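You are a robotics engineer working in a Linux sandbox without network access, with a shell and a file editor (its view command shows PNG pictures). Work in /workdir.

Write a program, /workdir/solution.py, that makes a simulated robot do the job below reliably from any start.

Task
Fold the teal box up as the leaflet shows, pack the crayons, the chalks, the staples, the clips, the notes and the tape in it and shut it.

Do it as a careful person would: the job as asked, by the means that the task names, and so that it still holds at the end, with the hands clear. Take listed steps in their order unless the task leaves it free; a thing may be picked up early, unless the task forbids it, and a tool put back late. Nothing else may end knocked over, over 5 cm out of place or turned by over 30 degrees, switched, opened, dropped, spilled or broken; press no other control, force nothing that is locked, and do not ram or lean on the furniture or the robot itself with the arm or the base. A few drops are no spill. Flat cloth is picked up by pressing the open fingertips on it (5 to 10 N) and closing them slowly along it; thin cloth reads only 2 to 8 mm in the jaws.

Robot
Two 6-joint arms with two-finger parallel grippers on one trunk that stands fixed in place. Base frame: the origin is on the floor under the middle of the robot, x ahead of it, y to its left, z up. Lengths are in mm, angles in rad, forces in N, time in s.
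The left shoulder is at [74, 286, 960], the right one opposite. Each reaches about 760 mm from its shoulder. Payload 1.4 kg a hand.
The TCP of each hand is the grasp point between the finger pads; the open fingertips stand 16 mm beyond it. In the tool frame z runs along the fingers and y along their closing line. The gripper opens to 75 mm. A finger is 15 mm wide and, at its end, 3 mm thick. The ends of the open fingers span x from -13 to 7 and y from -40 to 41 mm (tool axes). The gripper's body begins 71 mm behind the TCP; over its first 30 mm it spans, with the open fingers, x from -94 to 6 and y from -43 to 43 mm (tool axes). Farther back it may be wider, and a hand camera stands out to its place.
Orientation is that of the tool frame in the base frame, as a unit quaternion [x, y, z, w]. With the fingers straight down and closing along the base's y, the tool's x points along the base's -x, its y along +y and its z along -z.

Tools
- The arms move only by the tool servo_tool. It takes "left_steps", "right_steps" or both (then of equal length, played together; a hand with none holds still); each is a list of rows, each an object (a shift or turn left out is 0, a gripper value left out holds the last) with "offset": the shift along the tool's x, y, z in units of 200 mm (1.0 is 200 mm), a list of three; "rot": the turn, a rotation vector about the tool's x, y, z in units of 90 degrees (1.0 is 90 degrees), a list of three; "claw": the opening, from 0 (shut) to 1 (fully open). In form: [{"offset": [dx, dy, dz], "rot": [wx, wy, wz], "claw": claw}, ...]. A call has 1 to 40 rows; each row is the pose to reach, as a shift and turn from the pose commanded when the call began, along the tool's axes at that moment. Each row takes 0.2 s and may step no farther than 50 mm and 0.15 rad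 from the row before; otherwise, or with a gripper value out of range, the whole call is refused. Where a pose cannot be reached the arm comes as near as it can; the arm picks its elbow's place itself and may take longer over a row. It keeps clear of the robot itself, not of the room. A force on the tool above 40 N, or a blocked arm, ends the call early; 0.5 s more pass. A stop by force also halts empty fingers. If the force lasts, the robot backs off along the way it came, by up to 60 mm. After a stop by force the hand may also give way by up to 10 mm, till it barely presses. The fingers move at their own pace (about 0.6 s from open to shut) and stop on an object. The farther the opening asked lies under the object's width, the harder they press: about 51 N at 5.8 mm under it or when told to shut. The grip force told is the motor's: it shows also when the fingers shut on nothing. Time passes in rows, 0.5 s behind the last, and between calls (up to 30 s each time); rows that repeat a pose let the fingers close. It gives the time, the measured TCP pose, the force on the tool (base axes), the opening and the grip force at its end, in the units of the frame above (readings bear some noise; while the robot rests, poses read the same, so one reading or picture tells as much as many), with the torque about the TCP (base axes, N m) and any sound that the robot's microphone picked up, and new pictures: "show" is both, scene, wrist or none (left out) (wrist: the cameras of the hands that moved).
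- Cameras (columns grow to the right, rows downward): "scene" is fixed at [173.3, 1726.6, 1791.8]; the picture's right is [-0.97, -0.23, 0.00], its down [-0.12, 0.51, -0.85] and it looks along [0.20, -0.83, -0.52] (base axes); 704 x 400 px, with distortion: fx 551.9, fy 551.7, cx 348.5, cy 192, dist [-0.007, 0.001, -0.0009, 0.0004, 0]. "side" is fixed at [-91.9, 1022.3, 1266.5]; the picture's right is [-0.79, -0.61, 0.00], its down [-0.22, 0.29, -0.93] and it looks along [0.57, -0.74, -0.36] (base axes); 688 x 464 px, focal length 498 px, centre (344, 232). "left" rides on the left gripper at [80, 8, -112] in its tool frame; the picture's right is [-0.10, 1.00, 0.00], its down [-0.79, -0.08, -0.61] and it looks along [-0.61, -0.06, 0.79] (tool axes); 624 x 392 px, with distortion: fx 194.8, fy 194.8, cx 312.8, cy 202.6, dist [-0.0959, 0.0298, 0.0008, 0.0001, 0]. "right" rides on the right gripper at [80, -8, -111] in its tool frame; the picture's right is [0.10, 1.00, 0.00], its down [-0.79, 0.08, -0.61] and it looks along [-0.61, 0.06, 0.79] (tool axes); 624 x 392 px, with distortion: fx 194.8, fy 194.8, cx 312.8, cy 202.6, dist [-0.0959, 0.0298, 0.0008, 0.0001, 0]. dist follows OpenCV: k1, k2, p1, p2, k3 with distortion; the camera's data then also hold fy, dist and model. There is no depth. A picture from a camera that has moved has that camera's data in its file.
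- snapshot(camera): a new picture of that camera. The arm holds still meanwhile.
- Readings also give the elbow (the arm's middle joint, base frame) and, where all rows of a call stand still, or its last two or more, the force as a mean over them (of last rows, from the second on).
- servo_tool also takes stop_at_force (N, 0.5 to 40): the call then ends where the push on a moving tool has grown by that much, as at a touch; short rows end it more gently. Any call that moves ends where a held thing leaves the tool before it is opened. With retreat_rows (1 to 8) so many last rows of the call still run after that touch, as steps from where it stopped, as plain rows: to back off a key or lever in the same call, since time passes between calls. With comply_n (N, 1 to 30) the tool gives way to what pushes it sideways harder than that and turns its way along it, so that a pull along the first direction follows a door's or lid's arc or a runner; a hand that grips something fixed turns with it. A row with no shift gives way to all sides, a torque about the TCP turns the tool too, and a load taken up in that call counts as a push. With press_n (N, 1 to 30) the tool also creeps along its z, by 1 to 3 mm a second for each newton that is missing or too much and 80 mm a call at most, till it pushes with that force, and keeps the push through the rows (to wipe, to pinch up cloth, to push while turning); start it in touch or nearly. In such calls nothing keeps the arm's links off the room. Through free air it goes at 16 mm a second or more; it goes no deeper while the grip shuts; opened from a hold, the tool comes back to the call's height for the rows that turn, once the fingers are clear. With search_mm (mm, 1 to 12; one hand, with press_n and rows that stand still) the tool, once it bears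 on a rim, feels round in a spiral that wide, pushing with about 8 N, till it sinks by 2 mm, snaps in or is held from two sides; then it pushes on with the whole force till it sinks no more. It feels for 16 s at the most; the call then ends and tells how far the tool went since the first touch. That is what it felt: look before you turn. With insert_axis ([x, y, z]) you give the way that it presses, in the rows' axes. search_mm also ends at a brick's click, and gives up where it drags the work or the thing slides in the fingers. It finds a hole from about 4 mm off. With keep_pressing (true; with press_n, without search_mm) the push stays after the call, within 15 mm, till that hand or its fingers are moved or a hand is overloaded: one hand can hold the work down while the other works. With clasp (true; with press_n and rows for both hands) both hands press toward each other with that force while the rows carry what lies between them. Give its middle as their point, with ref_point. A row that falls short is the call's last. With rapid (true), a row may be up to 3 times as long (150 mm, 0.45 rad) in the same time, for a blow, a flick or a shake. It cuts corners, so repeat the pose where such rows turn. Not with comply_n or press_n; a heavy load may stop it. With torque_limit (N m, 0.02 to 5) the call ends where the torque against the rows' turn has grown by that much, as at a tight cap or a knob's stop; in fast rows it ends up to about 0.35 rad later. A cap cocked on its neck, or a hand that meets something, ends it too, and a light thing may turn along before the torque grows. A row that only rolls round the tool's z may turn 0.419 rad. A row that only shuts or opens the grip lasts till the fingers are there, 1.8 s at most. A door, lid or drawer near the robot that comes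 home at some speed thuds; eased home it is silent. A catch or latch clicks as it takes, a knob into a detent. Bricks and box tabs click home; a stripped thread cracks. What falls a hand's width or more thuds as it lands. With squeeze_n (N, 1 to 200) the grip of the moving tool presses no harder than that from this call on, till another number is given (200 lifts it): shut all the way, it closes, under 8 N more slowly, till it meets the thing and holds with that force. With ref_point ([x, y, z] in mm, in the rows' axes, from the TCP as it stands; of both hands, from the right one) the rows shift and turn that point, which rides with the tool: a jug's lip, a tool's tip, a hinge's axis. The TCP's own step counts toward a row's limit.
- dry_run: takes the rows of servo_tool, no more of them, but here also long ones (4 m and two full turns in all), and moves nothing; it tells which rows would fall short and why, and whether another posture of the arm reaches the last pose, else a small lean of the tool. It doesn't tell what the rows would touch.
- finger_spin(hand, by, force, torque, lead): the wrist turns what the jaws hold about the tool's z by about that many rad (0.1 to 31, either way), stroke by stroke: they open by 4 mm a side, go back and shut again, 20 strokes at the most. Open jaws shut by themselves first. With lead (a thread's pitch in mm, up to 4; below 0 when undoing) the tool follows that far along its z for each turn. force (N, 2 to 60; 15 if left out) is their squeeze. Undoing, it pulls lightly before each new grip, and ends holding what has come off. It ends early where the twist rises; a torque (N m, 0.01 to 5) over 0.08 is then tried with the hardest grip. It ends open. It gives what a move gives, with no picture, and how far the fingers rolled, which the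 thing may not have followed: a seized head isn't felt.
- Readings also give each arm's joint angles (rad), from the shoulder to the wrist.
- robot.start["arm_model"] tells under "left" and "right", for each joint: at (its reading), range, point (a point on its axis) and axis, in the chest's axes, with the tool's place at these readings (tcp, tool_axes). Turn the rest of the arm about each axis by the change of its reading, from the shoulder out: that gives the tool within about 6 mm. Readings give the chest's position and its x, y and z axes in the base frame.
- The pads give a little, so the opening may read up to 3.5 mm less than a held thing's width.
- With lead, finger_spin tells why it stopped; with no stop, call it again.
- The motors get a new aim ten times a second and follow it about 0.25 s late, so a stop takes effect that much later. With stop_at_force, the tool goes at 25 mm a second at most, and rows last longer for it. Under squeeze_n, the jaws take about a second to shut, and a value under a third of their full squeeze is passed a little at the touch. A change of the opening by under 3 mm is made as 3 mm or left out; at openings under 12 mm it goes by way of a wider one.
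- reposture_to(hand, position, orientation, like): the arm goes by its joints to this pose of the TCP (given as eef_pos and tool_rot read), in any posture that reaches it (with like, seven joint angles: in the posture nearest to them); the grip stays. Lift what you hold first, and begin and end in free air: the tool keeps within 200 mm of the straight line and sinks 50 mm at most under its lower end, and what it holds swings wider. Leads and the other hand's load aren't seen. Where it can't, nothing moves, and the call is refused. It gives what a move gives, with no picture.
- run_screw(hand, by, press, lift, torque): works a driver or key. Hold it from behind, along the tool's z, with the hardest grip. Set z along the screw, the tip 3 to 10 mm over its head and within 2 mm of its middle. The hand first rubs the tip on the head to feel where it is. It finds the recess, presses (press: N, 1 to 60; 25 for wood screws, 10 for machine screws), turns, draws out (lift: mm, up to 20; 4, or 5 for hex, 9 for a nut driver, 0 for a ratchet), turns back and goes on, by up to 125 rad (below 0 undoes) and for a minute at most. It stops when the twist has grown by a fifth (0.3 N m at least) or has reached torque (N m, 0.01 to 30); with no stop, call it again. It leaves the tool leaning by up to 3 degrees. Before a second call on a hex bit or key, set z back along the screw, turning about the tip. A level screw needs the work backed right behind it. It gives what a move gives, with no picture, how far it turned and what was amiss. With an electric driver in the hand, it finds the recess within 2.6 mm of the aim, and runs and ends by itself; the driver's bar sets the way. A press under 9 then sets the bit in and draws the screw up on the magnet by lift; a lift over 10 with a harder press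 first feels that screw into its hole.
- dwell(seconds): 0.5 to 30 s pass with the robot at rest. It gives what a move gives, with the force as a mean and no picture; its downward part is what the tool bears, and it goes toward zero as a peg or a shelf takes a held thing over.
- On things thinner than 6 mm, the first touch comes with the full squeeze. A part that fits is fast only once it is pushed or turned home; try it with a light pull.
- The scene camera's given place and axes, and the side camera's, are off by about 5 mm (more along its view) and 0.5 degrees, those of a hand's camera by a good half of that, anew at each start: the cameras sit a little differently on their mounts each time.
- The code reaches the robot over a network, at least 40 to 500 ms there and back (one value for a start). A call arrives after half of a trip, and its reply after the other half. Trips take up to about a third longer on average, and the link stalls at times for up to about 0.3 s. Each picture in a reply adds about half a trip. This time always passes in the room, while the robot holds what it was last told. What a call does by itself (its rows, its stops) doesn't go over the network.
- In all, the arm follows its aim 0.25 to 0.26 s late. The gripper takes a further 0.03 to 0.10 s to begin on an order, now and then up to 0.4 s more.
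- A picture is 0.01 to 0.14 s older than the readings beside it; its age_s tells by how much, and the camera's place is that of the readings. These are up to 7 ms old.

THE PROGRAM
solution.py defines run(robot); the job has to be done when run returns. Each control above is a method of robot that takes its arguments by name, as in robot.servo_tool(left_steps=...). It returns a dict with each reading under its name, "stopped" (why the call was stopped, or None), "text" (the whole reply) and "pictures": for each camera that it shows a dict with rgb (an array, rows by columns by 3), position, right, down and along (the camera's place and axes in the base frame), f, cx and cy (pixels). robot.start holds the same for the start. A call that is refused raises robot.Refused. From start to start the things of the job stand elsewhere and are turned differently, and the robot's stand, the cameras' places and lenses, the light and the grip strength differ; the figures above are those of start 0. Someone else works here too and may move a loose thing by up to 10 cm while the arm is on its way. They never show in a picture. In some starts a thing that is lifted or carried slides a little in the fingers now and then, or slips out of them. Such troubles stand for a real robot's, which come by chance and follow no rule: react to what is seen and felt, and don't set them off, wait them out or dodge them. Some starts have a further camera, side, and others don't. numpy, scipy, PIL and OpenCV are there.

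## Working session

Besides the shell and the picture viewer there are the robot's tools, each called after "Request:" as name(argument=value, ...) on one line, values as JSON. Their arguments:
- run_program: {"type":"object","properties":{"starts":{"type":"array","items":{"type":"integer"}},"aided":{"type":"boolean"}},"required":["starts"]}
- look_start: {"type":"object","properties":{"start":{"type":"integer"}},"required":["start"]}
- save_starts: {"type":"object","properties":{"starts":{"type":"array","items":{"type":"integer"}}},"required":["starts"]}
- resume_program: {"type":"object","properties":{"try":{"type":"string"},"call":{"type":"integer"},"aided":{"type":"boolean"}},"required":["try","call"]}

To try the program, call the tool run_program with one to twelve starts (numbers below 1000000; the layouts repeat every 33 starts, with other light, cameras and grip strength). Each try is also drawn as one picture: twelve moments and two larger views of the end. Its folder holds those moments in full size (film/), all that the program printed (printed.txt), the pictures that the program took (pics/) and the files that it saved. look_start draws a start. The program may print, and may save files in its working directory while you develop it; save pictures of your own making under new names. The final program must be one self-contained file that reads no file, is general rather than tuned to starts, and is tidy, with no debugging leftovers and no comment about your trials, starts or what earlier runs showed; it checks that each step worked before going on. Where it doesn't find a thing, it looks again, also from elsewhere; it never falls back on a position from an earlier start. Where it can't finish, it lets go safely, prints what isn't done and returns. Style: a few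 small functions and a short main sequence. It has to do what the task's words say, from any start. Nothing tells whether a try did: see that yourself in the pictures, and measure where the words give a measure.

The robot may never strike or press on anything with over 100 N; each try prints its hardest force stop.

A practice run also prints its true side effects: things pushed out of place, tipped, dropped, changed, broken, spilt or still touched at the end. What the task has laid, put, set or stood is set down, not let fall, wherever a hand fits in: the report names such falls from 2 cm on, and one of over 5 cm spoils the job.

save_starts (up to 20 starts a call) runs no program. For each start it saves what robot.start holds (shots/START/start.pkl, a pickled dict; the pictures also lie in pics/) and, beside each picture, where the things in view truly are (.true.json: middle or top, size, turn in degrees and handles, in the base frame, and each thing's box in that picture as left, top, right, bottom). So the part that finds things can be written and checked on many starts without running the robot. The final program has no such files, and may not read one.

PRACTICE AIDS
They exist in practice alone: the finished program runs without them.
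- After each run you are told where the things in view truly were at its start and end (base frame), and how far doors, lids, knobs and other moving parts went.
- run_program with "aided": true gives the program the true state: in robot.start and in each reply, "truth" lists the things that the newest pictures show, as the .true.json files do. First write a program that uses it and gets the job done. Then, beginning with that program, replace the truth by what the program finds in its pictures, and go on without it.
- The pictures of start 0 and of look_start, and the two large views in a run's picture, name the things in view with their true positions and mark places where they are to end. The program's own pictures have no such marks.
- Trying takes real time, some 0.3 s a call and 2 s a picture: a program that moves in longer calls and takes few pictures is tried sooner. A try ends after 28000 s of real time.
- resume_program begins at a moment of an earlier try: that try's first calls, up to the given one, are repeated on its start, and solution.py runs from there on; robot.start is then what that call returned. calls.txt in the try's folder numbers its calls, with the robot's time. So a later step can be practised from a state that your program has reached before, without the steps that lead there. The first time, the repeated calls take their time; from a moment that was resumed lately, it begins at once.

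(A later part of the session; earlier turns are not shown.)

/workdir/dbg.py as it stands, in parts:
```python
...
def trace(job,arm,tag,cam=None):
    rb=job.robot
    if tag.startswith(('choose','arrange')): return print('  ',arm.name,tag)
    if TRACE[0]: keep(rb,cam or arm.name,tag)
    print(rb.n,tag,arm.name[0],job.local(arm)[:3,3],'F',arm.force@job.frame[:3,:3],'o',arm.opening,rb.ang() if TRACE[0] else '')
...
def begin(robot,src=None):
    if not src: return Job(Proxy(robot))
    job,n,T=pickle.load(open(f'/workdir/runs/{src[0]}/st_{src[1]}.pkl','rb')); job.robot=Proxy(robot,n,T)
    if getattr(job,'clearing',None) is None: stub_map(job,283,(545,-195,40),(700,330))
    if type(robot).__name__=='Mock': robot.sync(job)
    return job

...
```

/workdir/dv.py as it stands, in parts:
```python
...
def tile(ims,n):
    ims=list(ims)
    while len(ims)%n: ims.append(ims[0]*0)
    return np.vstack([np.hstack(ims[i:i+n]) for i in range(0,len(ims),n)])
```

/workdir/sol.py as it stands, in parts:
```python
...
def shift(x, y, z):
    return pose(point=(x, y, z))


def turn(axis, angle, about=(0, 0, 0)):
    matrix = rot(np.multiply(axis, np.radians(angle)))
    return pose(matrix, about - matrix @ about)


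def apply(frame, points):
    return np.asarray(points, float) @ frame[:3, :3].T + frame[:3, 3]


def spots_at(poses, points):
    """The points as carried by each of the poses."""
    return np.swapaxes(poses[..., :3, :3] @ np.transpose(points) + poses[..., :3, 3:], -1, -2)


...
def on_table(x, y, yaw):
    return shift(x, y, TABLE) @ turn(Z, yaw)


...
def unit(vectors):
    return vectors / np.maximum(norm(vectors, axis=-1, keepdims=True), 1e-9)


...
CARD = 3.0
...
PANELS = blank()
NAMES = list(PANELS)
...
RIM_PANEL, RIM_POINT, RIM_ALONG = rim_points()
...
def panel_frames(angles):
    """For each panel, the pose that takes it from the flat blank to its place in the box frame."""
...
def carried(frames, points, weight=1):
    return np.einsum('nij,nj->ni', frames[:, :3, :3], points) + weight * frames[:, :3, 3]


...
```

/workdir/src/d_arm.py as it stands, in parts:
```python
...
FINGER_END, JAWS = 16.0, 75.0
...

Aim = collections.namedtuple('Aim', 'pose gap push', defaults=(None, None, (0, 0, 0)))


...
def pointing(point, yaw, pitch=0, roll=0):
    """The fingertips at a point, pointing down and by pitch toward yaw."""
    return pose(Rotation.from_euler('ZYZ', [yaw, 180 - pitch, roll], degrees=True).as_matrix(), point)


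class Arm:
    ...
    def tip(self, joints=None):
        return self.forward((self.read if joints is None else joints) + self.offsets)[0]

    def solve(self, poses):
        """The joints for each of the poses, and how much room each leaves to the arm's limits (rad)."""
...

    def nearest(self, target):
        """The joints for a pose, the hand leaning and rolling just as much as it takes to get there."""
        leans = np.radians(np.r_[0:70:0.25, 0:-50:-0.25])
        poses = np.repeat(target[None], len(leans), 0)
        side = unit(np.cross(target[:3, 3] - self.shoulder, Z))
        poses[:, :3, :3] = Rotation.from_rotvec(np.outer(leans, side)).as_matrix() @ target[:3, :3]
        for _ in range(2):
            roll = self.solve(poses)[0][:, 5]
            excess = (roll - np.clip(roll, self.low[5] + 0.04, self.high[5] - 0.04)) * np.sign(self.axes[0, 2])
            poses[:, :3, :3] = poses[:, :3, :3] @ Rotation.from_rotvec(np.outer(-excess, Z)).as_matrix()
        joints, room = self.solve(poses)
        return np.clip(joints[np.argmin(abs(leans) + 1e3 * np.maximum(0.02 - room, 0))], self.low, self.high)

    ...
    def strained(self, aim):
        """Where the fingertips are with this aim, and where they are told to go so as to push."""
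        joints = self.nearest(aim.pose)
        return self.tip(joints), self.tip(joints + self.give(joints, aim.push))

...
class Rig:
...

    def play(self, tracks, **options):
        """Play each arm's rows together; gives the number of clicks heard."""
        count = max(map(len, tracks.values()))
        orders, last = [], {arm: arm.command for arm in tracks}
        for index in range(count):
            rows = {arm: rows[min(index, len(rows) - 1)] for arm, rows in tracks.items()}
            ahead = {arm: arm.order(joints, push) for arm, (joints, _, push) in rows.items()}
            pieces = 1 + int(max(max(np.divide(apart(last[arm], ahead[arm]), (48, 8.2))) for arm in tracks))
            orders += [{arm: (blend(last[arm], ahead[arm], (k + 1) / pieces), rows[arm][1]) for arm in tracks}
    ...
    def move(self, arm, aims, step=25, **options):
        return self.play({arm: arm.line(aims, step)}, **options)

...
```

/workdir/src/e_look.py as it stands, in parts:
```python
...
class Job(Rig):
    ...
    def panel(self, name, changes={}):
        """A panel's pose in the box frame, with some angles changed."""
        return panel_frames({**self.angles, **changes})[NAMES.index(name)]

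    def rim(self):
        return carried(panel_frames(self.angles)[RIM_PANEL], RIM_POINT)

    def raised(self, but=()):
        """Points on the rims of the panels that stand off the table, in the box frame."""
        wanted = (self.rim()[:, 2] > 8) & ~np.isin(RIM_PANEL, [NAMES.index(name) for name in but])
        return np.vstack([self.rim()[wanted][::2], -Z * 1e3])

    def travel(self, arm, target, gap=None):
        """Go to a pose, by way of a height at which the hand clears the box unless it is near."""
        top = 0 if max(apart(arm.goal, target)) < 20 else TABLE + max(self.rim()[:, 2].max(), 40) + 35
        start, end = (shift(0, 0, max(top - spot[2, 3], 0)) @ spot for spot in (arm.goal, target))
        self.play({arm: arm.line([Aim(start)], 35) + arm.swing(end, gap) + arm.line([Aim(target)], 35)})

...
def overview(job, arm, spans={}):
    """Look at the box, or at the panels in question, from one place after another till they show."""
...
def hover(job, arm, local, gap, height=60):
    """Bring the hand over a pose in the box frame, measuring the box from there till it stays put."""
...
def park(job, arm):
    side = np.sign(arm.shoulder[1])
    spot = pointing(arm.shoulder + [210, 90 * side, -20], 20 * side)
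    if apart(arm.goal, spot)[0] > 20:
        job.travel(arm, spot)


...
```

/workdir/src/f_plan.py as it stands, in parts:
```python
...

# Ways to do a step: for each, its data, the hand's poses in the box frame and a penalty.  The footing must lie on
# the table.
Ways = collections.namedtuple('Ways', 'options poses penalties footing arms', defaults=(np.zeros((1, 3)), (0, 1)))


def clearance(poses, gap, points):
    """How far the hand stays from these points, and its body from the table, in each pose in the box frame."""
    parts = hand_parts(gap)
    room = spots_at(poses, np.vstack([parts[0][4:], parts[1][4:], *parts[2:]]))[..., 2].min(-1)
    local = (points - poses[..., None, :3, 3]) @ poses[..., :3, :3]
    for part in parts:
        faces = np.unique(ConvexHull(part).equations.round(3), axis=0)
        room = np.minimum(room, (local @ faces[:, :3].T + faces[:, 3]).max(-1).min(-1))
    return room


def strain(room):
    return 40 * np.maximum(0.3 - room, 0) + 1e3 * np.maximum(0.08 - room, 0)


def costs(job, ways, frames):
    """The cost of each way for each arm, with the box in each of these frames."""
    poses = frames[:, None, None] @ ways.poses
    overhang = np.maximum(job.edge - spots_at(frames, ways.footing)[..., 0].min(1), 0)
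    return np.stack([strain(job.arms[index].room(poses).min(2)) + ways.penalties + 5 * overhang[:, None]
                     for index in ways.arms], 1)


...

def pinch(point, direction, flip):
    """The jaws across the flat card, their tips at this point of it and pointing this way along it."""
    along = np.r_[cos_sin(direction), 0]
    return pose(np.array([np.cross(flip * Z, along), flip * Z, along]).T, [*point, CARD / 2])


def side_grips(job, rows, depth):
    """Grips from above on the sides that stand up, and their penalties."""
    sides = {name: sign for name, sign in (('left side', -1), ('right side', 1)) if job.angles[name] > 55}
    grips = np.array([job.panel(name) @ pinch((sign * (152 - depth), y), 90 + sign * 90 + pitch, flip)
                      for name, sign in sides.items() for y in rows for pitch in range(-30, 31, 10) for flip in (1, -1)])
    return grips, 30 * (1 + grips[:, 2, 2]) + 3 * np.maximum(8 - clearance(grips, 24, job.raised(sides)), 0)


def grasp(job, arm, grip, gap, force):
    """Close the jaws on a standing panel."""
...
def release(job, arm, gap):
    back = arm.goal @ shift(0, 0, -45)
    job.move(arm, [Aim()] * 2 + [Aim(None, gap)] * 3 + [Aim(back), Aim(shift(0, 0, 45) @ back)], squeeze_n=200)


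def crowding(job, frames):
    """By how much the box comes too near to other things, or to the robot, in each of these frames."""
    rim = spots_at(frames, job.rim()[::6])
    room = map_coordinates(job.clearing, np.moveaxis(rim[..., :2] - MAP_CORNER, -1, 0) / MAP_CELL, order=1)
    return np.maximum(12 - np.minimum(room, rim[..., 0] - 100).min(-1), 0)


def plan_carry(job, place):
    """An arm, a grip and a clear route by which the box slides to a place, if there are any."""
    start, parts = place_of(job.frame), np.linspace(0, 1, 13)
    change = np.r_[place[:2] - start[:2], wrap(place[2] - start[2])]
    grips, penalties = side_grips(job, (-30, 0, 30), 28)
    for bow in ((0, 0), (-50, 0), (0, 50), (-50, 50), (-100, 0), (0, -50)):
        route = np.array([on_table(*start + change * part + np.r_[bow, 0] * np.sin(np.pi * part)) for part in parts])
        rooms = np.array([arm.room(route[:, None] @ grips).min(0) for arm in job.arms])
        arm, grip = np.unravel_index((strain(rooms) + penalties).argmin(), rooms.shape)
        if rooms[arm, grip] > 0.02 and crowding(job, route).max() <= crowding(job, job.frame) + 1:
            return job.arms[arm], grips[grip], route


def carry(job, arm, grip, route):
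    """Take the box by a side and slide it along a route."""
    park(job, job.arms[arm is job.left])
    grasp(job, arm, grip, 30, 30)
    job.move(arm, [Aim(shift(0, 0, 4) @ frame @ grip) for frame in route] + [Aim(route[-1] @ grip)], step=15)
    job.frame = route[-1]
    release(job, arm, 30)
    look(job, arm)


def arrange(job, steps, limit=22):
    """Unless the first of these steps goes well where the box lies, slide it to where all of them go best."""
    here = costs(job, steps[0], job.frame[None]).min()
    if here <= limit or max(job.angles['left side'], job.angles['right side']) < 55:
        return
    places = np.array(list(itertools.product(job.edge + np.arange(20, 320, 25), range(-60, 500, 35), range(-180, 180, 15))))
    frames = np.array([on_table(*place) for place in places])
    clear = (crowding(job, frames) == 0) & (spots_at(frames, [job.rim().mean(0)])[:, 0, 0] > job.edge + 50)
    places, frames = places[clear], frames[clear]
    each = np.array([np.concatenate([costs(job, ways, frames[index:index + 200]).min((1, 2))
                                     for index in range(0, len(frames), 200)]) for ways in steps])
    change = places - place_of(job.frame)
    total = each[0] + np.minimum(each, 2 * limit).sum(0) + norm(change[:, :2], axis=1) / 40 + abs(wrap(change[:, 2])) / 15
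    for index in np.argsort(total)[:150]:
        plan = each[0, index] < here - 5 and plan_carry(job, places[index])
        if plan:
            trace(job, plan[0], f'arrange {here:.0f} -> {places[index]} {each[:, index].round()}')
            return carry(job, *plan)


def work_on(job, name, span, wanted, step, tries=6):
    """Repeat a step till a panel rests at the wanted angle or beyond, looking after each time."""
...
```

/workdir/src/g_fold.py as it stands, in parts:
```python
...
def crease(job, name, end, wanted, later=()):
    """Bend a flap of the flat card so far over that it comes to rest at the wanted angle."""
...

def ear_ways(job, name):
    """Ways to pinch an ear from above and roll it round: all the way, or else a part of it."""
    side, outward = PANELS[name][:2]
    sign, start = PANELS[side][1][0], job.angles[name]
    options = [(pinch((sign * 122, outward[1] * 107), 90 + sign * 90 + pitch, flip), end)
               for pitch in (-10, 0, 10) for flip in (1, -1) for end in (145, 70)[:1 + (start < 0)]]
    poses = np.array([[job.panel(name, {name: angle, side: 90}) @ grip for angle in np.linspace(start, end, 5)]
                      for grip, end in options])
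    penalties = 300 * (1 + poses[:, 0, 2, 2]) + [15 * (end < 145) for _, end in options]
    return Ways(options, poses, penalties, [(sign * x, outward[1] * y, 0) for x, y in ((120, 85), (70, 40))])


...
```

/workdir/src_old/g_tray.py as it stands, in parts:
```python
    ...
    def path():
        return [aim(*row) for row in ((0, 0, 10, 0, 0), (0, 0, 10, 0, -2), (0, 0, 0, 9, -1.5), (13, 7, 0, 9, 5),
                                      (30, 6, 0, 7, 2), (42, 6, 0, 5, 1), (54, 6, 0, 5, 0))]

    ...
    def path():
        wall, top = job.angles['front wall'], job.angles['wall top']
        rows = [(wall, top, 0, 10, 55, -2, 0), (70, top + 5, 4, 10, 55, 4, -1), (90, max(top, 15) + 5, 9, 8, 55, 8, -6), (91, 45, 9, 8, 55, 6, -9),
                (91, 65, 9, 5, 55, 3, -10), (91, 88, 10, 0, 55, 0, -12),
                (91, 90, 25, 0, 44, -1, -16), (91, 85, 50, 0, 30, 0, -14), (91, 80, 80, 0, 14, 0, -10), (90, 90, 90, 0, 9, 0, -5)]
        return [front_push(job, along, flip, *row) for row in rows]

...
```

```bash
cd /workdir
python3 - <<'E'
import re
p='/workdir/src/f_plan.py'; s=open(p).read()
a=s.index('# Ways to do a step'); b=s.index('def clearance')
s=s[:a]+'''# Ways to do a step: for each, its data, the hand's poses in the box frame and a penalty.  The footing must lie on
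# the table.  Where the step takes two hands, the other one presses the box down at one of the held points.
Ways = collections.namedtuple('Ways', 'options poses penalties footing held', defaults=(None,))

BALLS = np.array([(-10, 0, -115, 52), (-60, 0, -115, 52), (80, 0, -130, 38), (-44, 0, -250, 52), (-44, 0, -185, 48),
                  (-30, 0, -70, 42), (-12, 0, -35, 22), (0, 0, -8, 9)], float)
LEANS = np.array([turn(X, tilt) @ turn(Y, -pitch) @ turn(Z, roll)
                  for tilt in (0, -20, 20) for roll in (0, -45, 45, -90, 90) for pitch in (10, 25, 40)])


'''+s[b:]
a=s.index('def costs'); b=s.index('def pinch')
s=s[:a]+'''def hands_apart(first, second, balls=BALLS):
    """The room between two hands, for each pose of the first with each pose of the second."""
    a, b = (spots_at(poses, balls[:, :3]).reshape(*poses.shape[:-3], -1, 3) for poses in (first, second))
    squares = (a * a).sum(-1)[..., None] + (b * b).sum(-1)[..., None, :] - 2 * a @ np.swapaxes(b, -1, -2)
    between = np.sqrt(abs(squares)).reshape(*first.shape[:-2], len(balls), -1, len(balls))
    return (between - balls[:, 3, None, None] - balls[:, 3]).min(-3).min(-1)


def holds(arm, frames, points, leans):
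    """Poses in which an arm could press on these points of the box, for each of the frames."""
    spots = spots_at(frames, points)
    out = unit((spots - arm.shoulder) * [1, 1, 0])
    poses = np.tile(np.eye(4), (*spots.shape[:2], 1, 1))
    poses[..., :3, :] = np.stack([-out, np.cross(Z, out), 0 * out - Z, spots], -1)
    return (poses[:, :, None] @ leans).reshape(len(frames), -1, 4, 4)


def costs(job, ways, frames):
    """The cost of each way for each arm, with the box in each of these frames."""
    poses = frames[:, None, None] @ ways.poses
    overhang = np.maximum(job.edge - spots_at(frames, ways.footing)[..., 0].min(1), 0)
    table = np.stack([strain(arm.room(poses).min(2)) + ways.penalties + 5 * overhang[:, None] for arm in job.arms], 1)
    for index, holder in enumerate(job.arms[::-1] if ways.held is not None else []):
        hopeful = table[:, index].min(1) < 150
        spots, theirs = holds(holder, frames[hopeful], ways.held, LEANS[:3]), poses[hopeful]
        between = np.minimum(*(hands_apart(spots, theirs[:, :, end], BALLS[:4]) for end in (0, -1)))
        crossing = np.sign(holder.shoulder[1]) * (theirs[:, None, :, -1, 1, 3] - spots[:, :, None, 1, 3])
        own = strain(holder.room(spots)) + 30 * (1 + spots[..., 2, 2])
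        table[hopeful, index] += (own[..., None] + np.maximum(25 - between, 0) + np.maximum(crossing + 20, 0)).min(1)
        table[~hopeful, index] += 300
    return table


def choose(job, ways):
    """The best arm and way where the box lies; the other arm is parked."""
    table = costs(job, ways, job.frame[None])[0]
    arm, way = np.unravel_index(table.argmin(), table.shape)
    park(job, job.arms[1 - arm])
    trace(job, job.arms[arm], f'choose {table.min():.0f}')
    return job.arms[arm], ways.options[way]


def hold(job, worker, aims, points, obstacles, force=14):
    """Press the box down at one of the points with the other hand, well away from the worker in its aims."""
    arm = job.other(worker)
    wanted = holds(arm, job.frame[None], points, LEANS)[0]
    wanted = wanted[np.argsort(-arm.room(wanted))[:max((arm.room(wanted) > 0).sum(), 10)]]
    both = np.array([arm.strained(Aim(spot, 0, -force * Z)) for spot in wanted])
    theirs = np.array([worker.strained(aim) for aim in aims])
    hands = np.minimum(*(hands_apart(both[:, kind], theirs[:, kind]).min(1) for kind in (0, 1)))
    walls = clearance(inv(job.frame) @ both[:, 0], 0, obstacles)
    room = np.minimum(arm.solve(both)[1].min(1), 0.2)
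    best = (np.minimum(hands, 35) + 4 * np.minimum(walls, 12) + 60 * room - 20 * both[:, 0, 2, 2]).argmax()
    spot = both[best, 0]
    trace(job, arm, f'choose hold {(inv(job.frame) @ spot)[:3, 3]} {spot[:3, 2].round(2)} hands {hands[best]:.0f} walls {walls[best]:.0f} room {room[best]:.2f}')
    job.travel(arm, shift(0, 0, 90) @ spot, 0)
    job.move(arm, [Aim(shift(0, 0, 10) @ spot)])
    job.move(arm, [Aim(spot), Aim(spot, None, -force * Z)], step=4, squeeze_n=200)


def lift_off(job, arm):
    job.move(arm, [Aim(), Aim(shift(0, 0, 8) @ arm.goal), Aim(shift(0, 0, 100) @ arm.goal)])
    park(job, arm)


'''+s[b:]
s=s.replace('''    return grips, 30 * (1 + grips[:, 2, 2]) + 3 * np.maximum(8 - clearance(grips, 24, job.raised(sides)), 0)''','''    return grips, 3 * np.maximum(8 - clearance(grips, 24, job.raised(sides)), 0)''')
s=s.replace('''(strain(rooms) + penalties).argmin()''','''(strain(rooms) + penalties + 30 * grips[:, 2, 2]).argmin()''')
s=s.replace('park(job, job.arms[arm is job.left])','park(job, job.other(arm))')
s=s.replace('''    clear = (crowding(job, frames) == 0) & (spots_at(frames, [job.rim().mean(0)])[:, 0, 0] > job.edge + 50)''','''    clear = (crowding(job, frames) == 0) & (spots_at(frames, [job.rim().mean(0)])[:, 0, 0] > job.edge + 70)''')
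s=s.replace('np.arange(20, 320, 25)','np.arange(50, 320, 25)')
open(p,'w').write(s)

p='/workdir/src/d_arm.py'; s=open(p).read()
s=s.replace('''    def play(self, tracks''','''    def other(self, arm):
        return self.right if arm is self.left else self.left

    def play(self, tracks''')
open(p,'w').write(s)

p='/workdir/src/e_look.py'; s=open(p).read()
s=s.replace('''    def rim(self):
        return carried(panel_frames(self.angles)[RIM_PANEL], RIM_POINT)

    def raised(self, but=()):
        """Points on the rims of the panels that stand off the table, in the box frame."""
        wanted = (self.rim()[:, 2] > 8) & ~np.isin(RIM_PANEL, [NAMES.index(name) for name in but])
        return np.vstack([self.rim()[wanted][::2], -Z * 1e3])
''','''    def rim(self, changes={}):
        return carried(panel_frames({**self.angles, **changes})[RIM_PANEL], RIM_POINT)

    def raised(self, but=(), changes={}):
        """Points on the rims of the panels that stand off the table, in the box frame."""
        wanted = (self.rim(changes)[:, 2] > 8) & ~np.isin(RIM_PANEL, [NAMES.index(name) for name in but])
        return np.vstack([self.rim(changes)[wanted][::2], -Z * 1e3])
''')
open(p,'w').write(s)

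p='/workdir/src/g_fold.py'; s=open(p).read()
s=s[:s.index('def ear_ways')].rstrip()+'\n'
open(p,'w').write(s)
E
cat > src/h_tray.py <<'E'
# ---------------------------------------------------------------- ears and walls

FINGERTIPS = np.array([(x, y, z) for xs, half, z in (((-7, 5), 3, 0), ((-23, 5), 7.5, -23)) for x in xs for y in (-half, half)])


def floor_points(rows):
    return np.array([(x, y, CARD) for x in (-55, 0, 55) for y in rows])


def behind_ear(job, name, hand, angle):
    """The pose in which the shut fingertips, turned like this hand, touch the back of an ear at this angle."""
    side, outward = PANELS[name][:2]
    ear = job.panel(name, {name: angle, side: 90})
    corners = FINGERTIPS @ hand[:3, :3].T
    middle = corners.mean(0) * [1, 1, 0]
    depth = ((corners - middle) @ ear[:3, 2]).max()
    return shift(*apply(ear, 128 * PANELS[side][1] + 103 * outward - depth * Z) - middle) @ hand


def ear_ways(job, name):
    hands = [pointing((0, 0, 0), yaw, pitch) for yaw in range(0, 360, 30) for pitch in (0, 15, 30)]
    poses = np.array([[behind_ear(job, name, hand, angle) for angle in (-70, 40, 140)] for hand in hands])
    rows = -PANELS[name][1][1] * np.array([-10, 35])
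    return Ways(hands, poses, 60 * (1 + poses[:, 0, 2, 2]), floor_points([-40, 40]), floor_points(rows))


def fold_ear(job, name, later=()):
    """Sweep an ear in with the shut fingertips, while the other hand holds the floor."""
    def sweep(hand):
        start = job.angles[name]
        return [Aim(job.frame @ behind_ear(job, name, hand, angle), 0,
                    job.frame[:3, :3] @ job.panel(name, {name: angle})[:3, 2] * np.clip((angle - start) / 10, 0, 2.5))
                for angle in np.linspace(start - 26, 140, 16)]

    def step():
        ways = ear_ways(job, name)
        arrange(job, [ways, *later])
        arm, hand = choose(job, ways)
        hover(job, arm, inv(job.frame) @ sweep(hand)[0].pose, 0, 70)
        aims = sweep(hand)
        hold(job, arm, aims, ways.held, job.raised())
        job.move(arm, aims + aims[-1:] * 2, step=15)
        trace(job, arm, 'ear')
        back = [Aim(job.frame @ behind_ear(job, name, hand, angle)) for angle in range(130, 49, -20)]
        job.move(arm, back + [Aim(shift(0, 0, 70) @ back[-1].pose)])
        lift_off(job, job.other(arm))

    work_on(job, name, (-60, 104), 68, step, 4)


def tipped(wall, angle):
    """The tray's pose when tipped over a wall's hinge."""
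    outward = PANELS[wall][1]
    return turn(np.cross(Z, outward), angle, 74 * outward)


def tip_ways(job, wall, most):
    outward = PANELS[wall][1]
    grips, penalties = side_grips(job, outward[1] * np.array([10, 25, 40]), 36)
    poses = np.array([tipped(wall, angle) for angle in np.linspace(0, most, 4)]) @ grips[:, None]
    beyond = job.raised()[(job.raised() @ outward > 120) | (job.raised()[:, 2] < 0)]
    penalties += 2 * np.maximum(18 - clearance(poses[:, -1], 0, beyond), 0) + 3 - grips[:, :3, 3] @ outward / 12
    return Ways(grips, poses, penalties, [(x, outward[1] * y, 0) for x in (-70, 70) for y in (0, 145)])


def raise_wall(job, wall, most, later=()):
    """Take the tray by a side and tip it over a wall's hinge, so that the table bends the wall up."""
    def step():
        arrange(job, [tip_ways(job, wall, most), *later])
        arm, grip = choose(job, tip_ways(job, wall, most))
        grasp(job, arm, grip, 26, 200)
        route = [tipped(wall, angle) @ grip for angle in np.linspace(0, most, 13)]
        job.move(arm, job.aims(route + route[-1:] * 3, 0, 9))
        trace(job, arm, 'tip')
        job.move(arm, job.aims(route[::-2], 0, 2) + job.aims([grip]))
        release(job, arm, 34)

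    work_on(job, wall, (0, 60), 22, step, 3)
E
cat mk.py; python3 mk.py
cat > solution.py <<'E'
import sys; sys.path.insert(0,'/workdir')
from dbg import *
def run(robot):
    job=begin(robot,('061_start15',305)); arm=job.left; rb=job.robot
    job.angles.update({k:90 for k in ('front wall','wall top','inner wall','left side','right side','left front ear','right front ear')})
    overview(job,arm)
    t=time.time()
    fold_ear(job,'left back ear',[ear_ways(job,'right back ear')]); print(time.time()-t)
    fold_ear(job,'right back ear'); print(time.time()-t)
    crease(job,'left wing',166,88,['right wing','tuck']); print(time.time()-t)
    crease(job,'right wing',166,88,['tuck']); print(time.time()-t)
    crease(job,'tuck',166,88); print(time.time()-t)
    raise_wall(job,'back wall',80); print(time.time()-t)
E
python3 mock.py 15 2>&1 | tail -60
```

```text
import glob
open('/workdir/sol.py','w').write('\n\n'.join(open(f).read() for f in sorted(glob.glob('/workdir/src/[a-z]_*.py'))))
Traceback (most recent call last):
  File "/workdir/mock.py", line 44, in <module>
    import solution,os; os.makedirs('/tmp/m',exist_ok=True); os.chdir('/tmp/m'); m=Mock(int(sys.argv[1])); solution.run(m); print('rows',m.rows)
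                                                                                                           ~~~~~~~~~~~~^^^
  File "/workdir/solution.py", line 8, in run
    fold_ear(job,'left back ear',[ear_ways(job,'right back ear')]); print(time.time()-t)
    ~~~~~~~~^^^^^^^^^^^^^^^^^^^^^^^^^^^^^^^^^^^^^^^^^^^^^^^^^^^^^^
  File "/workdir/sol.py", line 1112, in fold_ear
    work_on(job, name, (-60, 104), 68, step, 4)
    ~~~~~~~^^^^^^^^^^^^^^^^^^^^^^^^^^^^^^^^^^^^
  File "/workdir/sol.py", line 939, in work_on
    step()
    ~~~~^^
  File "/workdir/sol.py", line 1101, in step
    arrange(job, [ways, *later])
    ~~~~~~~^^^^^^^^^^^^^^^^^^^^^
  File "/workdir/sol.py", line 917, in arrange
    here = costs(job, steps[0], job.frame[None]).min()
           ~~~~~^^^^^^^^^^^^^^^^^^^^^^^^^^^^^^^^
  File "/workdir/sol.py", line 816, in costs
    spots, theirs = holds(holder, frames[hopeful], ways.held, LEANS[:3]), poses[hopeful]
                    ~~~~~^^^^^^^^^^^^^^^^^^^^^^^^^^^^^^^^^^^^^^^^^^^^^^^
  File "/workdir/sol.py", line 806, in holds
    return (poses[:, :, None] @ leans).reshape(len(frames), -1, 4, 4)
           ~~~~~~~~~~~~~~~~~~~~~~~~~~~~~~~~~~~^^^^^^^^^^^^^^^^^^^^^^^
ValueError: cannot reshape array of size 0 into shape (0,newaxis,4,4)
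```

```bash
cd /workdir; sed -i 's/hopeful = table\[:, index\].min(1) < 150/hopeful = table[:, index].min(1) <= max(table[:, index].min(), 150)/' src/f_plan.py; python3 mk.py; python3 mock.py 15 2>&1 | tail -60
```

```text
   left choose 5
   right choose hold [ -0.06 -34.98   3.08] [ 0.04  0.52 -0.85] hands 30 walls 17 room 0.20
312 ear l [-75.23  50.38  15.51] F [0. 0. 0.] o 2.5 
1.2732820510864258
   left arrange 89 -> [358 150 -30] [0.]
   left choose 0
   right choose hold [-55.06 -34.94   3.06] [ 0.08  0.15 -0.98] hands 35 walls 18 room 0.20
327 ear l [98.43 46.31 20.87] F [0. 0. 0.] o 2.5 
5.108961820602417
   left arrange 27 -> [358 150 -15] [8. 0. 0.]
   left choose 8
343 pry l [-28.67 173.15 -73.67] F [0. 0. 0.] o 2.5 
   left choose 8
350 fold 34 132 42 24 l [ -5.26 168.1  -74.05] F [0. 0. 0.] o 20.263228156693117 
   left choose 8
357 fold 42 132 40 34 l [ -4.79 167.08 -66.87] F [0. 0. 0.] o 30.241634072447383 
359 flat l [  5.28 157.43 -29.03] F [0. 0. 0.] o 33.24163407244738 
8.06811809539795
   left choose 0
367 pry l [ 45.48 160.57 -55.14] F [0. 0. 0.] o 2.5 
   left choose 0
374 fold 34 132 42 24 l [  9.69 160.94 -56.51] F [0. 0. 0.] o 20.263228156693117 
   left choose 0
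381 fold 42 132 40 34 l [  5.26 161.64 -51.57] F [0. 0. 0.] o 30.241634072447383 
383 flat l [-20.25 167.53 -41.72] F [0. 0. 0.] o 33.24163407244738 
9.238687753677368
   left choose 0
391 pry l [-31.92 199.61 -68.45] F [0. 0. 0.] o 2.5 
   left choose 0
398 fold 33 132 42 24 l [-27.34 177.11 -61.03] F [0. 0. 0.] o 19.523669473237536 
   left choose 0
405 fold 43 132 39 35 l [-27.07 173.29 -54.28] F [0. 0. 0.] o 31.008205288005122 
407 flat l [-40.97 140.96 -47.3 ] F [0. 0. 0.] o 34.00820528800512 
10.286373853683472
   left choose 32
413 tip l [103.26  79.72  13.73] F [0. 0. 0.] o 2.5 
13.160751581192017
rows 1103
```

Request:
resume_program(try="061_start15", call=305, aided=true)

```text
start 15: the program crashed; ended at 692 s after 32 calls; force stops 0; side effects: none; picture: runs/064_start15/film.png
truly, at the start (base frame, mm): teal box middle [409.0, 184.0, 741.0], turned -99.0 degrees; crayons middle [448.0, -168.0, 761.0], turned 40.0 degrees; teal box inside top [410.0, 183.0, 743.0], turned -99.0 degrees; chalks middle [532.0, -97.0, 761.0], turned 40.0 degrees; staples middle [504.0, -235.0, 760.0], turned 40.0 degrees; clips middle [589.0, -165.0, 761.0], turned 40.0 degrees; notes middle [561.0, -303.0, 761.0], turned 40.0 degrees; tape middle [645.0, -232.0, 761.0], turned 40.0 degrees; teal box right front ear middle [290.0, 73.0, 741.0], turned to -0.0 degrees (shut 90.0, open 0.0); teal box right side middle [387.0, 56.0, 741.0], turned to 0.0 degrees (shut 90.0, open 0.0); teal box front wall middle [313.0, 200.0, 741.0], turned to -0.0 degrees (shut 90.0, open 0.0); teal box wall top middle [288.0, 204.0, 741.0], turned to -0.0 degrees (shut 90.0, open 0.0); teal box inner wall middle [263.0, 208.0, 741.0], turned to -0.0 degrees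 (shut 90.0, open 0.0); teal box right back ear middle [482.0, 41.0, 741.0], turned to 0.0 degrees (shut 90.0, open 0.0); teal box back wall middle [504.0, 168.0, 741.0], turned to -0.0 degrees (shut 90.0, open 0.0); teal box left front ear middle [332.0, 327.0, 741.0], turned to -0.0 degrees (shut 90.0, open 0.0)
truly, at the end (base frame, mm): teal box middle [367.0, 142.0, 741.0], turned -32.0 degrees; crayons middle [448.0, -168.0, 761.0], turned 40.0 degrees; teal box inside top [368.0, 144.0, 743.0], turned -32.0 degrees; chalks middle [532.0, -97.0, 761.0], turned 40.0 degrees; staples middle [504.0, -235.0, 760.0], turned 40.0 degrees; clips middle [589.0, -165.0, 761.0], turned 40.0 degrees; notes middle [561.0, -303.0, 761.0], turned 40.0 degrees; tape middle [645.0, -232.0, 761.0], turned 40.0 degrees; teal box right back ear middle [520.0, 151.0, 764.0], turned to -44.8 degrees (shut 90.0, open 0.0); teal box right side middle [457.0, 85.0, 764.0], turned to 90.1 degrees (shut 90.0, open 0.0); teal box right lid wing middle [570.0, 241.0, 742.0], turned to 0.1 degrees (shut 90.0, open 0.0); teal box back wall middle [419.0, 224.0, 741.0], turned to 0.0 degrees (shut 90.0, open 0.0); teal box lid middle [467.0, 302.0, 742.0], turned to 0.0 degrees (shut 90.0, open 0.0); teal box wall top middle [329.0, 82.0, 787.0], turned to 86.3 degrees (shut 90.0, open 0.0); teal box inner wall middle [332.0, 85.0, 765.0], turned to 92.7 degrees (shut 90.0, open 0.0); teal box front wall middle [328.0, 79.0, 764.0], turned to 89.4 degrees (shut 90.0, open 0.0)
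truly, parts that move: teal box right front ear turns from 90 (shut) to 0 (open) degrees: -0 at the start, -0 to -0 on the way, -0 at the end; teal box right side turns from 90 (shut) to 0 (open) degrees: 0 at the start, 0 to 90.2 on the way, 90.1 at the end; teal box front wall turns from 90 (shut) to 0 (open) degrees: -0 at the start, -0 to 89.4 on the way, 89.4 at the end; teal box wall top turns from 90 (shut) to 0 (open) degrees: -0 at the start, -0 to 86.3 on the way, 86.3 at the end; teal box inner wall turns from 90 (shut) to 0 (open) degrees: -0 at the start, -0 to 92.7 on the way, 92.7 at the end; teal box right back ear turns from 90 (shut) to 0 (open) degrees: 0 at the start, -44.9 to 0 on the way, -44.8 at the end; teal box back wall turns from 90 (shut) to 0 (open) degrees: -0 at the start, -0.1 to 0.1 on the way, 0 at the end; teal box left front ear turns from 90 (shut) to 0 (open) degrees: -0 at the start, -0 to -0 on the way, -0 at the end
 -> [358 150 -30] [0.]
325 seel ok 0.91/0.03 d[ 1.8 -3.1  2.2] fw:90 wt:90 iw:90 rs:90 rfe:90 rbe:-46 ls:90 lfe:90 lbe:94 | rs:90 wt:86 iw:93 fw:89 rbe:-45 lbe:89 ls:90 box 482,137,741 -88 t0
332 seel ok 0.94/0.03 d[ 2.4 -1.3  3.5] fw:90 wt:90 iw:90 rs:90 rfe:90 rbe:-45 ls:90 lfe:90 lbe:93 | rs:90 wt:86 iw:93 fw:89 rbe:-45 lbe:89 ls:90 box 367,142,741 -32 t0
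   left choose 0
335 seel ok 0.81/0.02 d[-0.9 -1.7  1.8] fw:90 wt:90 iw:90 rs:90 rfe:90 rbe:-45 ls:90 lfe:90 lbe:89 | rbe:-45 rs:90 wt:86 iw:93 fw:89 box 367,142,741 -32 t0
   right choose hold [-55.1 -34.9   3.1] [ 0.1  0.1 -1. ] hands 35 walls 17 room 0.20
  ! 337 ['right hand out of reach, approached as far as the arm can: row 13 (row 13: the arm would meet the other arm; short by 45.0 mm and 0.087 rad)']
Traceback (most recent call last):
  File "/workdir/sol.py", line 939, in work_on
    step()
    ~~~~^^
  File "/workdir/sol.py", line 1105, in step
    hold(job, arm, aims, ways.held, job.raised())
    ~~~~^^^^^^^^^^^^^^^^^^^^^^^^^^^^^^^^^^^^^^^^^
  File "/workdir/sol.py", line 847, in hold
    job.travel(arm, shift(0, 0, 90) @ spot, 0)
    ~~~~~~~~~~^^^^^^^^^^^^^^^^^^^^^^^^^^^^^^^^
  File "/workdir/sol.py", line 635, in travel
    self.play({arm: arm.line([Aim(start)], 35) + arm.swing(end, gap) + arm.line([Aim(target)], 35)})
    ~~~~~~~~~^^^^^^^^^^^^^^^^^^^^^^^^^^^^^^^^^^^^^^^^^^^^^^^^^^^^^^^^^^^^^^^^^^^^^^^^^^^^^^^^^^^^^^^
  File "/workdir/sol.py", line 586, in play
    raise Stopped
sol.Stopped

During handling of the above exception, another exception occurred:

Traceback (most recent call last):
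  File "solution.py", line 9, in run
    fold_ear(job,'right back ear'); print(time.time()-t)
    ~~~~~~~~^^^^^^^^^^^^^^^^^^^^^^
  File "/workdir/sol.py", line 1112, in fold_ear
    work_on(job, name, (-60, 104), 68, step, 4)
    ~~~~~~~^^^^^^^^^^^^^^^^^^^^^^^^^^^^^^^^^^^^
  File "/workdir/sol.py", line 941, in work_on
    recover(job)
    ~~~~~~~^^^^^
  File "/workdir/sol.py", line 707, in recover
    for aims in ([Aim(None, min(arm.opening + 25, JAWS))] * 3, [Aim(shift(0, 0, rise) @ arm.goal)]) * (rise > 0):
                ~~~~~~~~~~~~~~~~~~~~~~~~~~~~~~~~~~~~~~~~~~~~~~~~~~~~~~~~~~~~~~~~~~~~~~~~~~~~~~~~~~~~^~~~~~~~~~~~
TypeError: can't multiply sequence by non-int of type 'numpy.bool'
```

```bash
cd /workdir; python3 - <<'E'
p='/workdir/src/d_arm.py'; s=open(p).read()
s=s.replace('''    def nearest(self, target):''','''    def balls(self, poses):
        """The middles of the balls that stand for the forearm and the hand, in each of the poses."""
        swing, lift, elbow = np.moveaxis(self.solve(poses)[0][..., :3, None], -2, 0)
        out = np.cos(swing) * X + np.sin(swing) * Y * np.sign(self.axes[0, 2])
        start = self.shoulder + out * (20 + 264 * np.sin(lift)) + Z * 264 * np.cos(lift)
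        along = out * np.sin(lift + elbow - 0.24) + Z * np.cos(lift + elbow - 0.24)
        return np.concatenate([start[..., None, :] + along[..., None, :] * [[0], [125], [250]], spots_at(poses, HAND_BALLS)], -2)

    def nearest(self, target):''')
s=s.replace('''
Aim = coll''','''HAND_BALLS = np.array([(-44, 0, -185), (-10, 0, -115), (-60, 0, -115), (80, 0, -130), (-30, 0, -70), (-12, 0, -35), (0, 0, -8)])
RADII = np.array([60, 60, 60, 52, 52, 52, 38, 42, 22, 9])

Aim = coll''')
open(p,'w').write(s)
p='/workdir/src/f_plan.py'; s=open(p).read()
a=s.index('BALLS = '); b=s.index('LEANS = ')
s=s[:a]+s[b:]
a=s.index('def hands_apart'); b=s.index('def holds')
s=s[:a]+'''def arms_apart(first, second):
    """The room between two arms, for each set of balls of the first with each of the second."""
    count = first.shape[-2]
    a, b = (np.float32(balls).reshape(*balls.shape[:-3], -1, 3) for balls in (first, second))
    squares = (a * a).sum(-1)[..., None] + (b * b).sum(-1)[..., None, :] - 2 * a @ np.swapaxes(b, -1, -2)
    between = np.sqrt(abs(squares)).reshape(*first.shape[:-1], -1, count) - np.float32(RADII[:count])
    return (between.min(-1) - RADII[:count, None]).min(-2)


'''+s[b:]
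a=s.index('        spots, theirs = holds(holder'); b=s.index('        table[~hopeful')
s=s[:a]+'''        spots = holds(holder, frames[hopeful], ways.held, LEANS[:3])
        mine, theirs = holder.balls(spots)[..., :7, :], job.arms[index].balls(poses[hopeful])[..., :7, :]
        between = np.minimum(arms_apart(mine, theirs[:, :, 0]), arms_apart(mine, theirs[:, :, -1]))
        own = strain(holder.room(spots)) + 30 * (1 + spots[..., 2, 2])
        table[hopeful, index] += (own[..., None] + np.maximum(45 - between, 0)).min(1)
'''+s[b:]
a=s.index("    theirs = np.array([worker.strained"); b=s.index("    walls = clearance(inv(job.frame) @ both")
s=s[:a]+'''    theirs = worker.balls(np.array([worker.strained(aim) for aim in [Aim(worker.goal), *aims]]))
    hands = np.min([arms_apart(arm.balls(poses), theirs[:, kind]).min(1)
                    for poses, kind in ((both[:, 0], 0), (both[:, 1], 1), (shift(0, 0, 70) @ both[:, 0], 0))], 0)
'''+s[b:]
s=s.replace('job.travel(arm, shift(0, 0, 90) @ spot, 0)','job.travel(arm, shift(0, 0, 70) @ spot, 0)').replace('np.minimum(hands, 35)','np.minimum(hands, 45)')
open(p,'w').write(s)
p='/workdir/src/e_look.py'; s=open(p).read()
s=s.replace('''        for aims in ([Aim(None, min(arm.opening + 25, JAWS))] * 3, [Aim(shift(0, 0, rise) @ arm.goal)]) * (rise > 0):
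''','''        for aims in ([Aim(None, min(arm.opening + 25, JAWS))] * 3, [Aim(shift(0, 0, rise) @ arm.goal)]) if rise else ():
''')
open(p,'w').write(s)
E
python3 mk.py; ls runs/064_start15 | head -40; cat > t1.py <<'E'
from dbg import *
import glob
job,n,T=pickle.load(open(sorted(glob.glob('/workdir/runs/064_start15/st_*.pkl'))[-1],'rb'))
L,R=job.arms
for a in (L,R):
    q=a.nearest(a.goal); P=a.tip(q); fr=np.eye(4); piv=[]
    for ax,pv,an in zip(a.axes,a.pivots,np.degrees(q-a.rest)): piv.append(apply(fr,pv)); fr=fr@turn(ax,an,pv)
    print(np.array(piv)[2:5],a.balls(P)[:4])
job.frame=on_table(367,142,-32); job.angles['right back ear']=-45
w=ear_ways(job,'right back ear')
t=np.stack([strain(L.room(job.frame@w.poses).min(1))+w.penalties]); hand=w.options[t.argmin()]
W=shift(0,0,70)@job.frame@behind_ear(job,'right back ear',hand,-71)
H=holds(R,job.frame[None],np.array([(-55,-35,3)]),LEANS[:1])[0,0]
for h in (0,45,70,90,130): print(h,arms_apart(R.balls((shift(0,0,h)@H)[None]),L.balls(W[None])))
print(costs(job,w,job.frame[None]).min(2))
E
python3 t1.py
```

```text
calls.txt
film
film.png
k_308_left.jpg
k_311_left.jpg
k_317_left.jpg
k_322_left.jpg
k_325_left.jpg
k_332_left.jpg
k_335_left.jpg
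m_308.pkl
m_311.pkl
m_322.pkl
m_325.pkl
m_332.pkl
m_335.pkl
pics
printed.txt
solution.py
st_322.pkl
[[ 303.5  268.3 1097.1]
 [ 553.6  235.7 1092.9]
 [ 607.1  228.8 1028.7]] [[ 303.5  268.3 1097.1]
 [ 427.5  252.1 1095.1]
 [ 551.4  236.  1093.1]
 [ 563.7  244.4 1026.1]]
[[  80.6 -309.3 1224. ]
 [ 309.5 -412.2 1198.4]
 [ 346.2 -428.8 1124.8]] [[  80.6 -309.3 1224. ]
 [ 194.  -360.3 1211.3]
 [ 307.4 -411.3 1198.6]
 [ 311.4 -405.  1125.1]]
0 [[-4.7]]
45 [[-27.]]
70 [[-31.7]]
90 [[-30.4]]
130 [[-41.2]]
[[  5.6 751.1]]
```

```bash
cd /workdir; cat > solution.py <<'E'
import sys; sys.path.insert(0,'/workdir')
from dbg import *
def run(robot):
    job=begin(robot,('064_start15',322)); arm=job.left; rb=job.robot
    fold_ear(job,'right back ear')
    crease(job,'left wing',166,88,['right wing','tuck'])
    crease(job,'right wing',166,88,['tuck'])
    crease(job,'tuck',166,88)
    raise_wall(job,'back wall',80)
E
python3 mock.py 15 2>&1 | head -6; cat runs/064_start15/printed.txt | head -12; grep -n '' runs/064_start15/calls.txt | sed -n '320,324p' | cut -c1-150
```

```text
   left arrange 72 -> [383 115 -90] [5.]
   right choose 5
   left choose hold [-54.99  10.05   3.15] [ 0.16 -0.06 -0.98] hands 48 walls 16 room 0.20
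335 ear r [96.3  50.5  17.99] F [0. 0. 0.] o 2.5 
   left arrange 27 -> [ 333  290 -150] [ 0. 12.  0.]
   left choose 0
308 seel ok 0.97/0.02 d[ 3.4  2.8 -2. ] fw:90 wt:90 iw:90 rs:90 rfe:90 rbe:-46 ls:90 lfe:90 lbe:-42 | wt:86 iw:93 fw:89 rs:90 ls:90 rbe:-45 lbe:-42 box 482,137,742 -88 t0
   left choose 5
311 seel ok 0.92/0.04 d[-2.7 -2.   2.7] fw:90 wt:90 iw:90 rs:90 rfe:90 rbe:-47 ls:90 lfe:90 lbe:-42 | lbe:-42 ls:90 wt:86 iw:93 fw:89 box 482,137,742 -88 t0
   right choose hold [ -0.1 -35.    3.1] [ 0.   0.5 -0.8] hands 29 walls 17 room 0.20
317 ear l [-87.2  53.4  21.6] F [2.1 3.7 0.8] o 0.0 lbe:169 iw:93 fw:89 wt:86 ls:90 rs:90 box 482,137,741 -88 t0
322 seel ok 0.94/0.03 d[2.2 0.  2.5] fw:90 wt:90 iw:90 rs:90 rfe:90 rbe:-47 ls:90 lfe:90 lbe:96 | lbe:89 ls:90 wt:86 iw:93 fw:89 box 482,137,741 -88 t0
== 322 
42.56680512428284
   left arrange 90 -> [358 150 -30] [0.]
325 seel ok 0.91/0.03 d[ 1.8 -3.1  2.2] fw:90 wt:90 iw:90 rs:90 rfe:90 rbe:-46 ls:90 lfe:90 lbe:94 | rs:90 wt:86 iw:93 fw:89 rbe:-45 lbe:89 ls:90 box 482,137,741 -88 t0
332 seel ok 0.94/0.03 d[ 2.4 -1.3  3.5] fw:90 wt:90 iw:90 rs:90 rfe:90 rbe:-45 ls:90 lfe:90 lbe:93 | rs:90 wt:86 iw:93 fw:89 rbe:-45 lbe:89 ls:90 box 367,142,741 -32 t0
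   left choose 0
320:320 649.7 s servo_tool
321:321 651.0 s dwell
322:322 651.3 s snapshot
323:323 660.2 s servo_tool
324:324 661.5 s dwell
```

Request:
resume_program(try="064_start15", call=322, aided=true)

```text
start 15: the program ran to its end; ended at 1275 s after 272 calls; force stops 2, the hardest at 40 N; side effects: none; picture: runs/065_start15/film.png
truly, at the start (base frame, mm): teal box middle [409.0, 184.0, 741.0], turned -99.0 degrees; crayons middle [448.0, -168.0, 761.0], turned 40.0 degrees; teal box inside top [410.0, 183.0, 743.0], turned -99.0 degrees; chalks middle [532.0, -97.0, 761.0], turned 40.0 degrees; staples middle [504.0, -235.0, 760.0], turned 40.0 degrees; clips middle [589.0, -165.0, 761.0], turned 40.0 degrees; notes middle [561.0, -303.0, 761.0], turned 40.0 degrees; tape middle [645.0, -232.0, 761.0], turned 40.0 degrees; teal box right front ear middle [290.0, 73.0, 741.0], turned to -0.0 degrees (shut 90.0, open 0.0); teal box right side middle [387.0, 56.0, 741.0], turned to 0.0 degrees (shut 90.0, open 0.0); teal box front wall middle [313.0, 200.0, 741.0], turned to -0.0 degrees (shut 90.0, open 0.0); teal box wall top middle [288.0, 204.0, 741.0], turned to -0.0 degrees (shut 90.0, open 0.0); teal box inner wall middle [263.0, 208.0, 741.0], turned to -0.0 degrees (shut 90.0, open 0.0); teal box right back ear middle [482.0, 41.0, 741.0], turned to 0.0 degrees (shut 90.0, open 0.0); teal box back wall middle [504.0, 168.0, 741.0], turned to -0.0 degrees (shut 90.0, open 0.0); teal box left front ear middle [332.0, 327.0, 741.0], turned to -0.0 degrees (shut 90.0, open 0.0)
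truly, at the end (base frame, mm): teal box middle [423.0, 220.0, 741.0], turned -17.0 degrees; crayons middle [448.0, -168.0, 761.0], turned 40.0 degrees; teal box inside top [424.0, 222.0, 743.0], turned -17.0 degrees; chalks middle [532.0, -97.0, 761.0], turned 40.0 degrees; staples middle [504.0, -235.0, 760.0], turned 40.0 degrees; clips middle [589.0, -165.0, 761.0], turned 40.0 degrees; notes middle [561.0, -303.0, 761.0], turned 40.0 degrees; tape middle [645.0, -232.0, 761.0], turned 40.0 degrees; teal box lid middle [472.0, 383.0, 803.0], turned to -0.4 degrees (shut 90.0, open 0.0); teal box back wall middle [450.0, 309.0, 754.0], turned to 32.9 degrees (shut 90.0, open 0.0); teal box left back ear middle [366.0, 312.0, 764.0], turned to 88.2 degrees (shut 90.0, open 0.0); teal box lid flap middle [485.0, 429.0, 855.0], turned to 91.4 degrees (shut 90.0, open 0.0); teal box left lid wing middle [371.0, 406.0, 819.0], turned to 86.9 degrees (shut 90.0, open 0.0); teal box right back ear middle [521.0, 265.0, 764.0], turned to 88.3 degrees (shut 90.0, open 0.0); teal box right lid wing middle [566.0, 348.0, 819.0], turned to 94.4 degrees (shut 90.0, open 0.0); teal box left side middle [321.0, 250.0, 764.0], turned to 89.7 degrees (shut 90.0, open 0.0)
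truly, parts that move: teal box right front ear turns from 90 (shut) to 0 (open) degrees: -0 at the start, -0 to -0 on the way, -0 at the end; teal box right side turns from 90 (shut) to 0 (open) degrees: 0 at the start, 0 to 91.7 on the way, 90.6 at the end; teal box front wall turns from 90 (shut) to 0 (open) degrees: -0 at the start, -0 to 89.4 on the way, 89.4 at the end; teal box wall top turns from 90 (shut) to 0 (open) degrees: -0 at the start, -0 to 86.3 on the way, 86.2 at the end; teal box inner wall turns from 90 (shut) to 0 (open) degrees: -0 at the start, -0 to 92.9 on the way, 92.9 at the end; teal box right back ear turns from 90 (shut) to 0 (open) degrees: 0 at the start, -44.9 to 166.7 on the way, 88.3 at the end; teal box back wall turns from 90 (shut) to 0 (open) degrees: -0 at the start, -0.9 to 81.2 on the way, 32.9 at the end; teal box left front ear turns from 90 (shut) to 0 (open) degrees: -0 at the start, -0 to 89.6 on the way, 89.6 at the end
 t0
543 seel ok 0.90/0.02 d[ 1.5 -6.3 -1.3] fw:90 wt:90 iw:90 tuck:22 rs:90 rfe:90 rbe:86 rw:94 ls:90 lfe:90 lbe:90 lw:87 | lf:24 llw:87 rlw:94 lbe:89 rbe:89 ls:90 box 346,286,742 -9 t0
== 543 
   left choose 0
546 seel ok 0.87/0.02 d[-1.   1.3  0.2] fw:90 wt:90 iw:90 tuck:22 rs:90 rfe:90 rbe:86 rw:94 ls:90 lfe:90 lbe:90 lw:87 | lf:24 llw:87 rlw:94 lbe:89 rbe:89 ls:90 box 346,286,742 -9 t0
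551 fold 33 132 42 24 l [-19.3 234.    6.4] F [-1.1  5.  23.7] o 18.6 lf:130 llw:87 rlw:94 lbe:88 rbe:89 ls:90 box 346,286,742 -9 t0
555 seel ok 0.88/0.02 d[ 3.  -6.1 -0.1] fw:90 wt:90 iw:90 tuck:69 rs:90 rfe:90 rbe:86 rw:94 ls:90 lfe:90 lbe:90 lw:87 | lf:70 llw:87 rlw:94 lbe:88 rbe:89 ls:90 box 346,281,742 -10 t0
== 555 
   left choose 0
558 seel ok 0.92/0.01 d[-1.   0.8 -1.3] fw:90 wt:90 iw:90 tuck:68 rs:90 rfe:90 rbe:87 rw:94 ls:90 lfe:90 lbe:90 lw:88 | lf:70 llw:87 rlw:94 lbe:88 rbe:89 ls:90 box 346,281,742 -10 t0
563 fold 43 132 39 35 l [-20.1 220.9  10.4] F [ 0.7 -0.1 28.3] o 30.4 lf:136 llw:87 rlw:94 lbe:88 rbe:89 ls:90 box 346,281,742 -10 t0
566 flat l [-20.8 210.8   4.6] F [ 0.7  8.3 24.7] o 32.5 lf:153 llw:87 rlw:94 lbe:88 rbe:89 ls:90 box 344,271,742 -10 t0
569 seel ok 0.87/0.04 d[ -2.5 -20.    0.8] fw:90 wt:90 iw:90 tuck:92 rs:90 rfe:90 rbe:86 rw:94 ls:90 lfe:90 lbe:90 lw:88 | lf:92 llw:87 rlw:94 lbe:88 rbe:89 ls:90 box 342,261,742 -9 t0
== 569 
   left arrange 168 -> [408 220 -15] [28.]
572 seel ok 0.84/0.03 d[4.8 2.6 2.5] fw:90 wt:90 iw:90 tuck:93 rs:90 rfe:90 rbe:86 rw:94 ls:90 lfe:90 lbe:91 lw:88 | rs:92 wt:86 rbe:89 iw:93 fw:89 lbe:88 ls:90 box 342,261,742 -9 t0
579 seel ok 0.87/0.03 d[3.2 5.8 0.7] fw:90 wt:90 iw:90 tuck:92 rs:90 rfe:90 rbe:86 rw:94 ls:90 lfe:90 lbe:91 lw:88 | rs:91 wt:86 rbe:89 iw:93 fw:89 lbe:88 ls:90 box 420,217,742 -16 t0
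   left choose 29
582 seel ok 0.83/0.02 d[-3.8  4.3 -7.8] fw:90 wt:90 iw:90 tuck:91 rs:90 rfe:90 rbe:88 rw:95 ls:90 lfe:90 lbe:91 lw:88 | ls:90 lbe:88 wt:86 iw:93 fw:89 rbe:89 rs:91 box 420,217,742 -16 t0
587 tip l [-106.9   72.9   69.4] F [-1.3 -1.8 10.8] o 2.2 ls:90 lbe:89 llw:87 iw:93 bw:81 fw:89 wt:86 box 438,283,815 -17 t81
591 seel BAD 0.83/0.02 d[4.4 3.5 0.3] fw:90 wt:90 iw:90 bw:33 tuck:91 rs:90 rfe:90 rbe:90 rw:95 ls:90 lfe:90 lbe:91 lw:88 | ls:90 lbe:88 wt:86 iw:93 fw:89 bw:33 llw:87 box 423,220,741 -17 t0
594 seel ok 0.87/0.01 d[ 0.4 -4.3  5.4] fw:90 wt:90 iw:90 bw:32 tuck:91 rs:90 rfe:90 rbe:88 rw:95 ls:90 lfe:90 lbe:91 lw:88 | bw:33 lbe:88 lf:91 llw:87 rbe:88 rlw:94 ls:90 box 423,220,741 -17 t0
== 594
```

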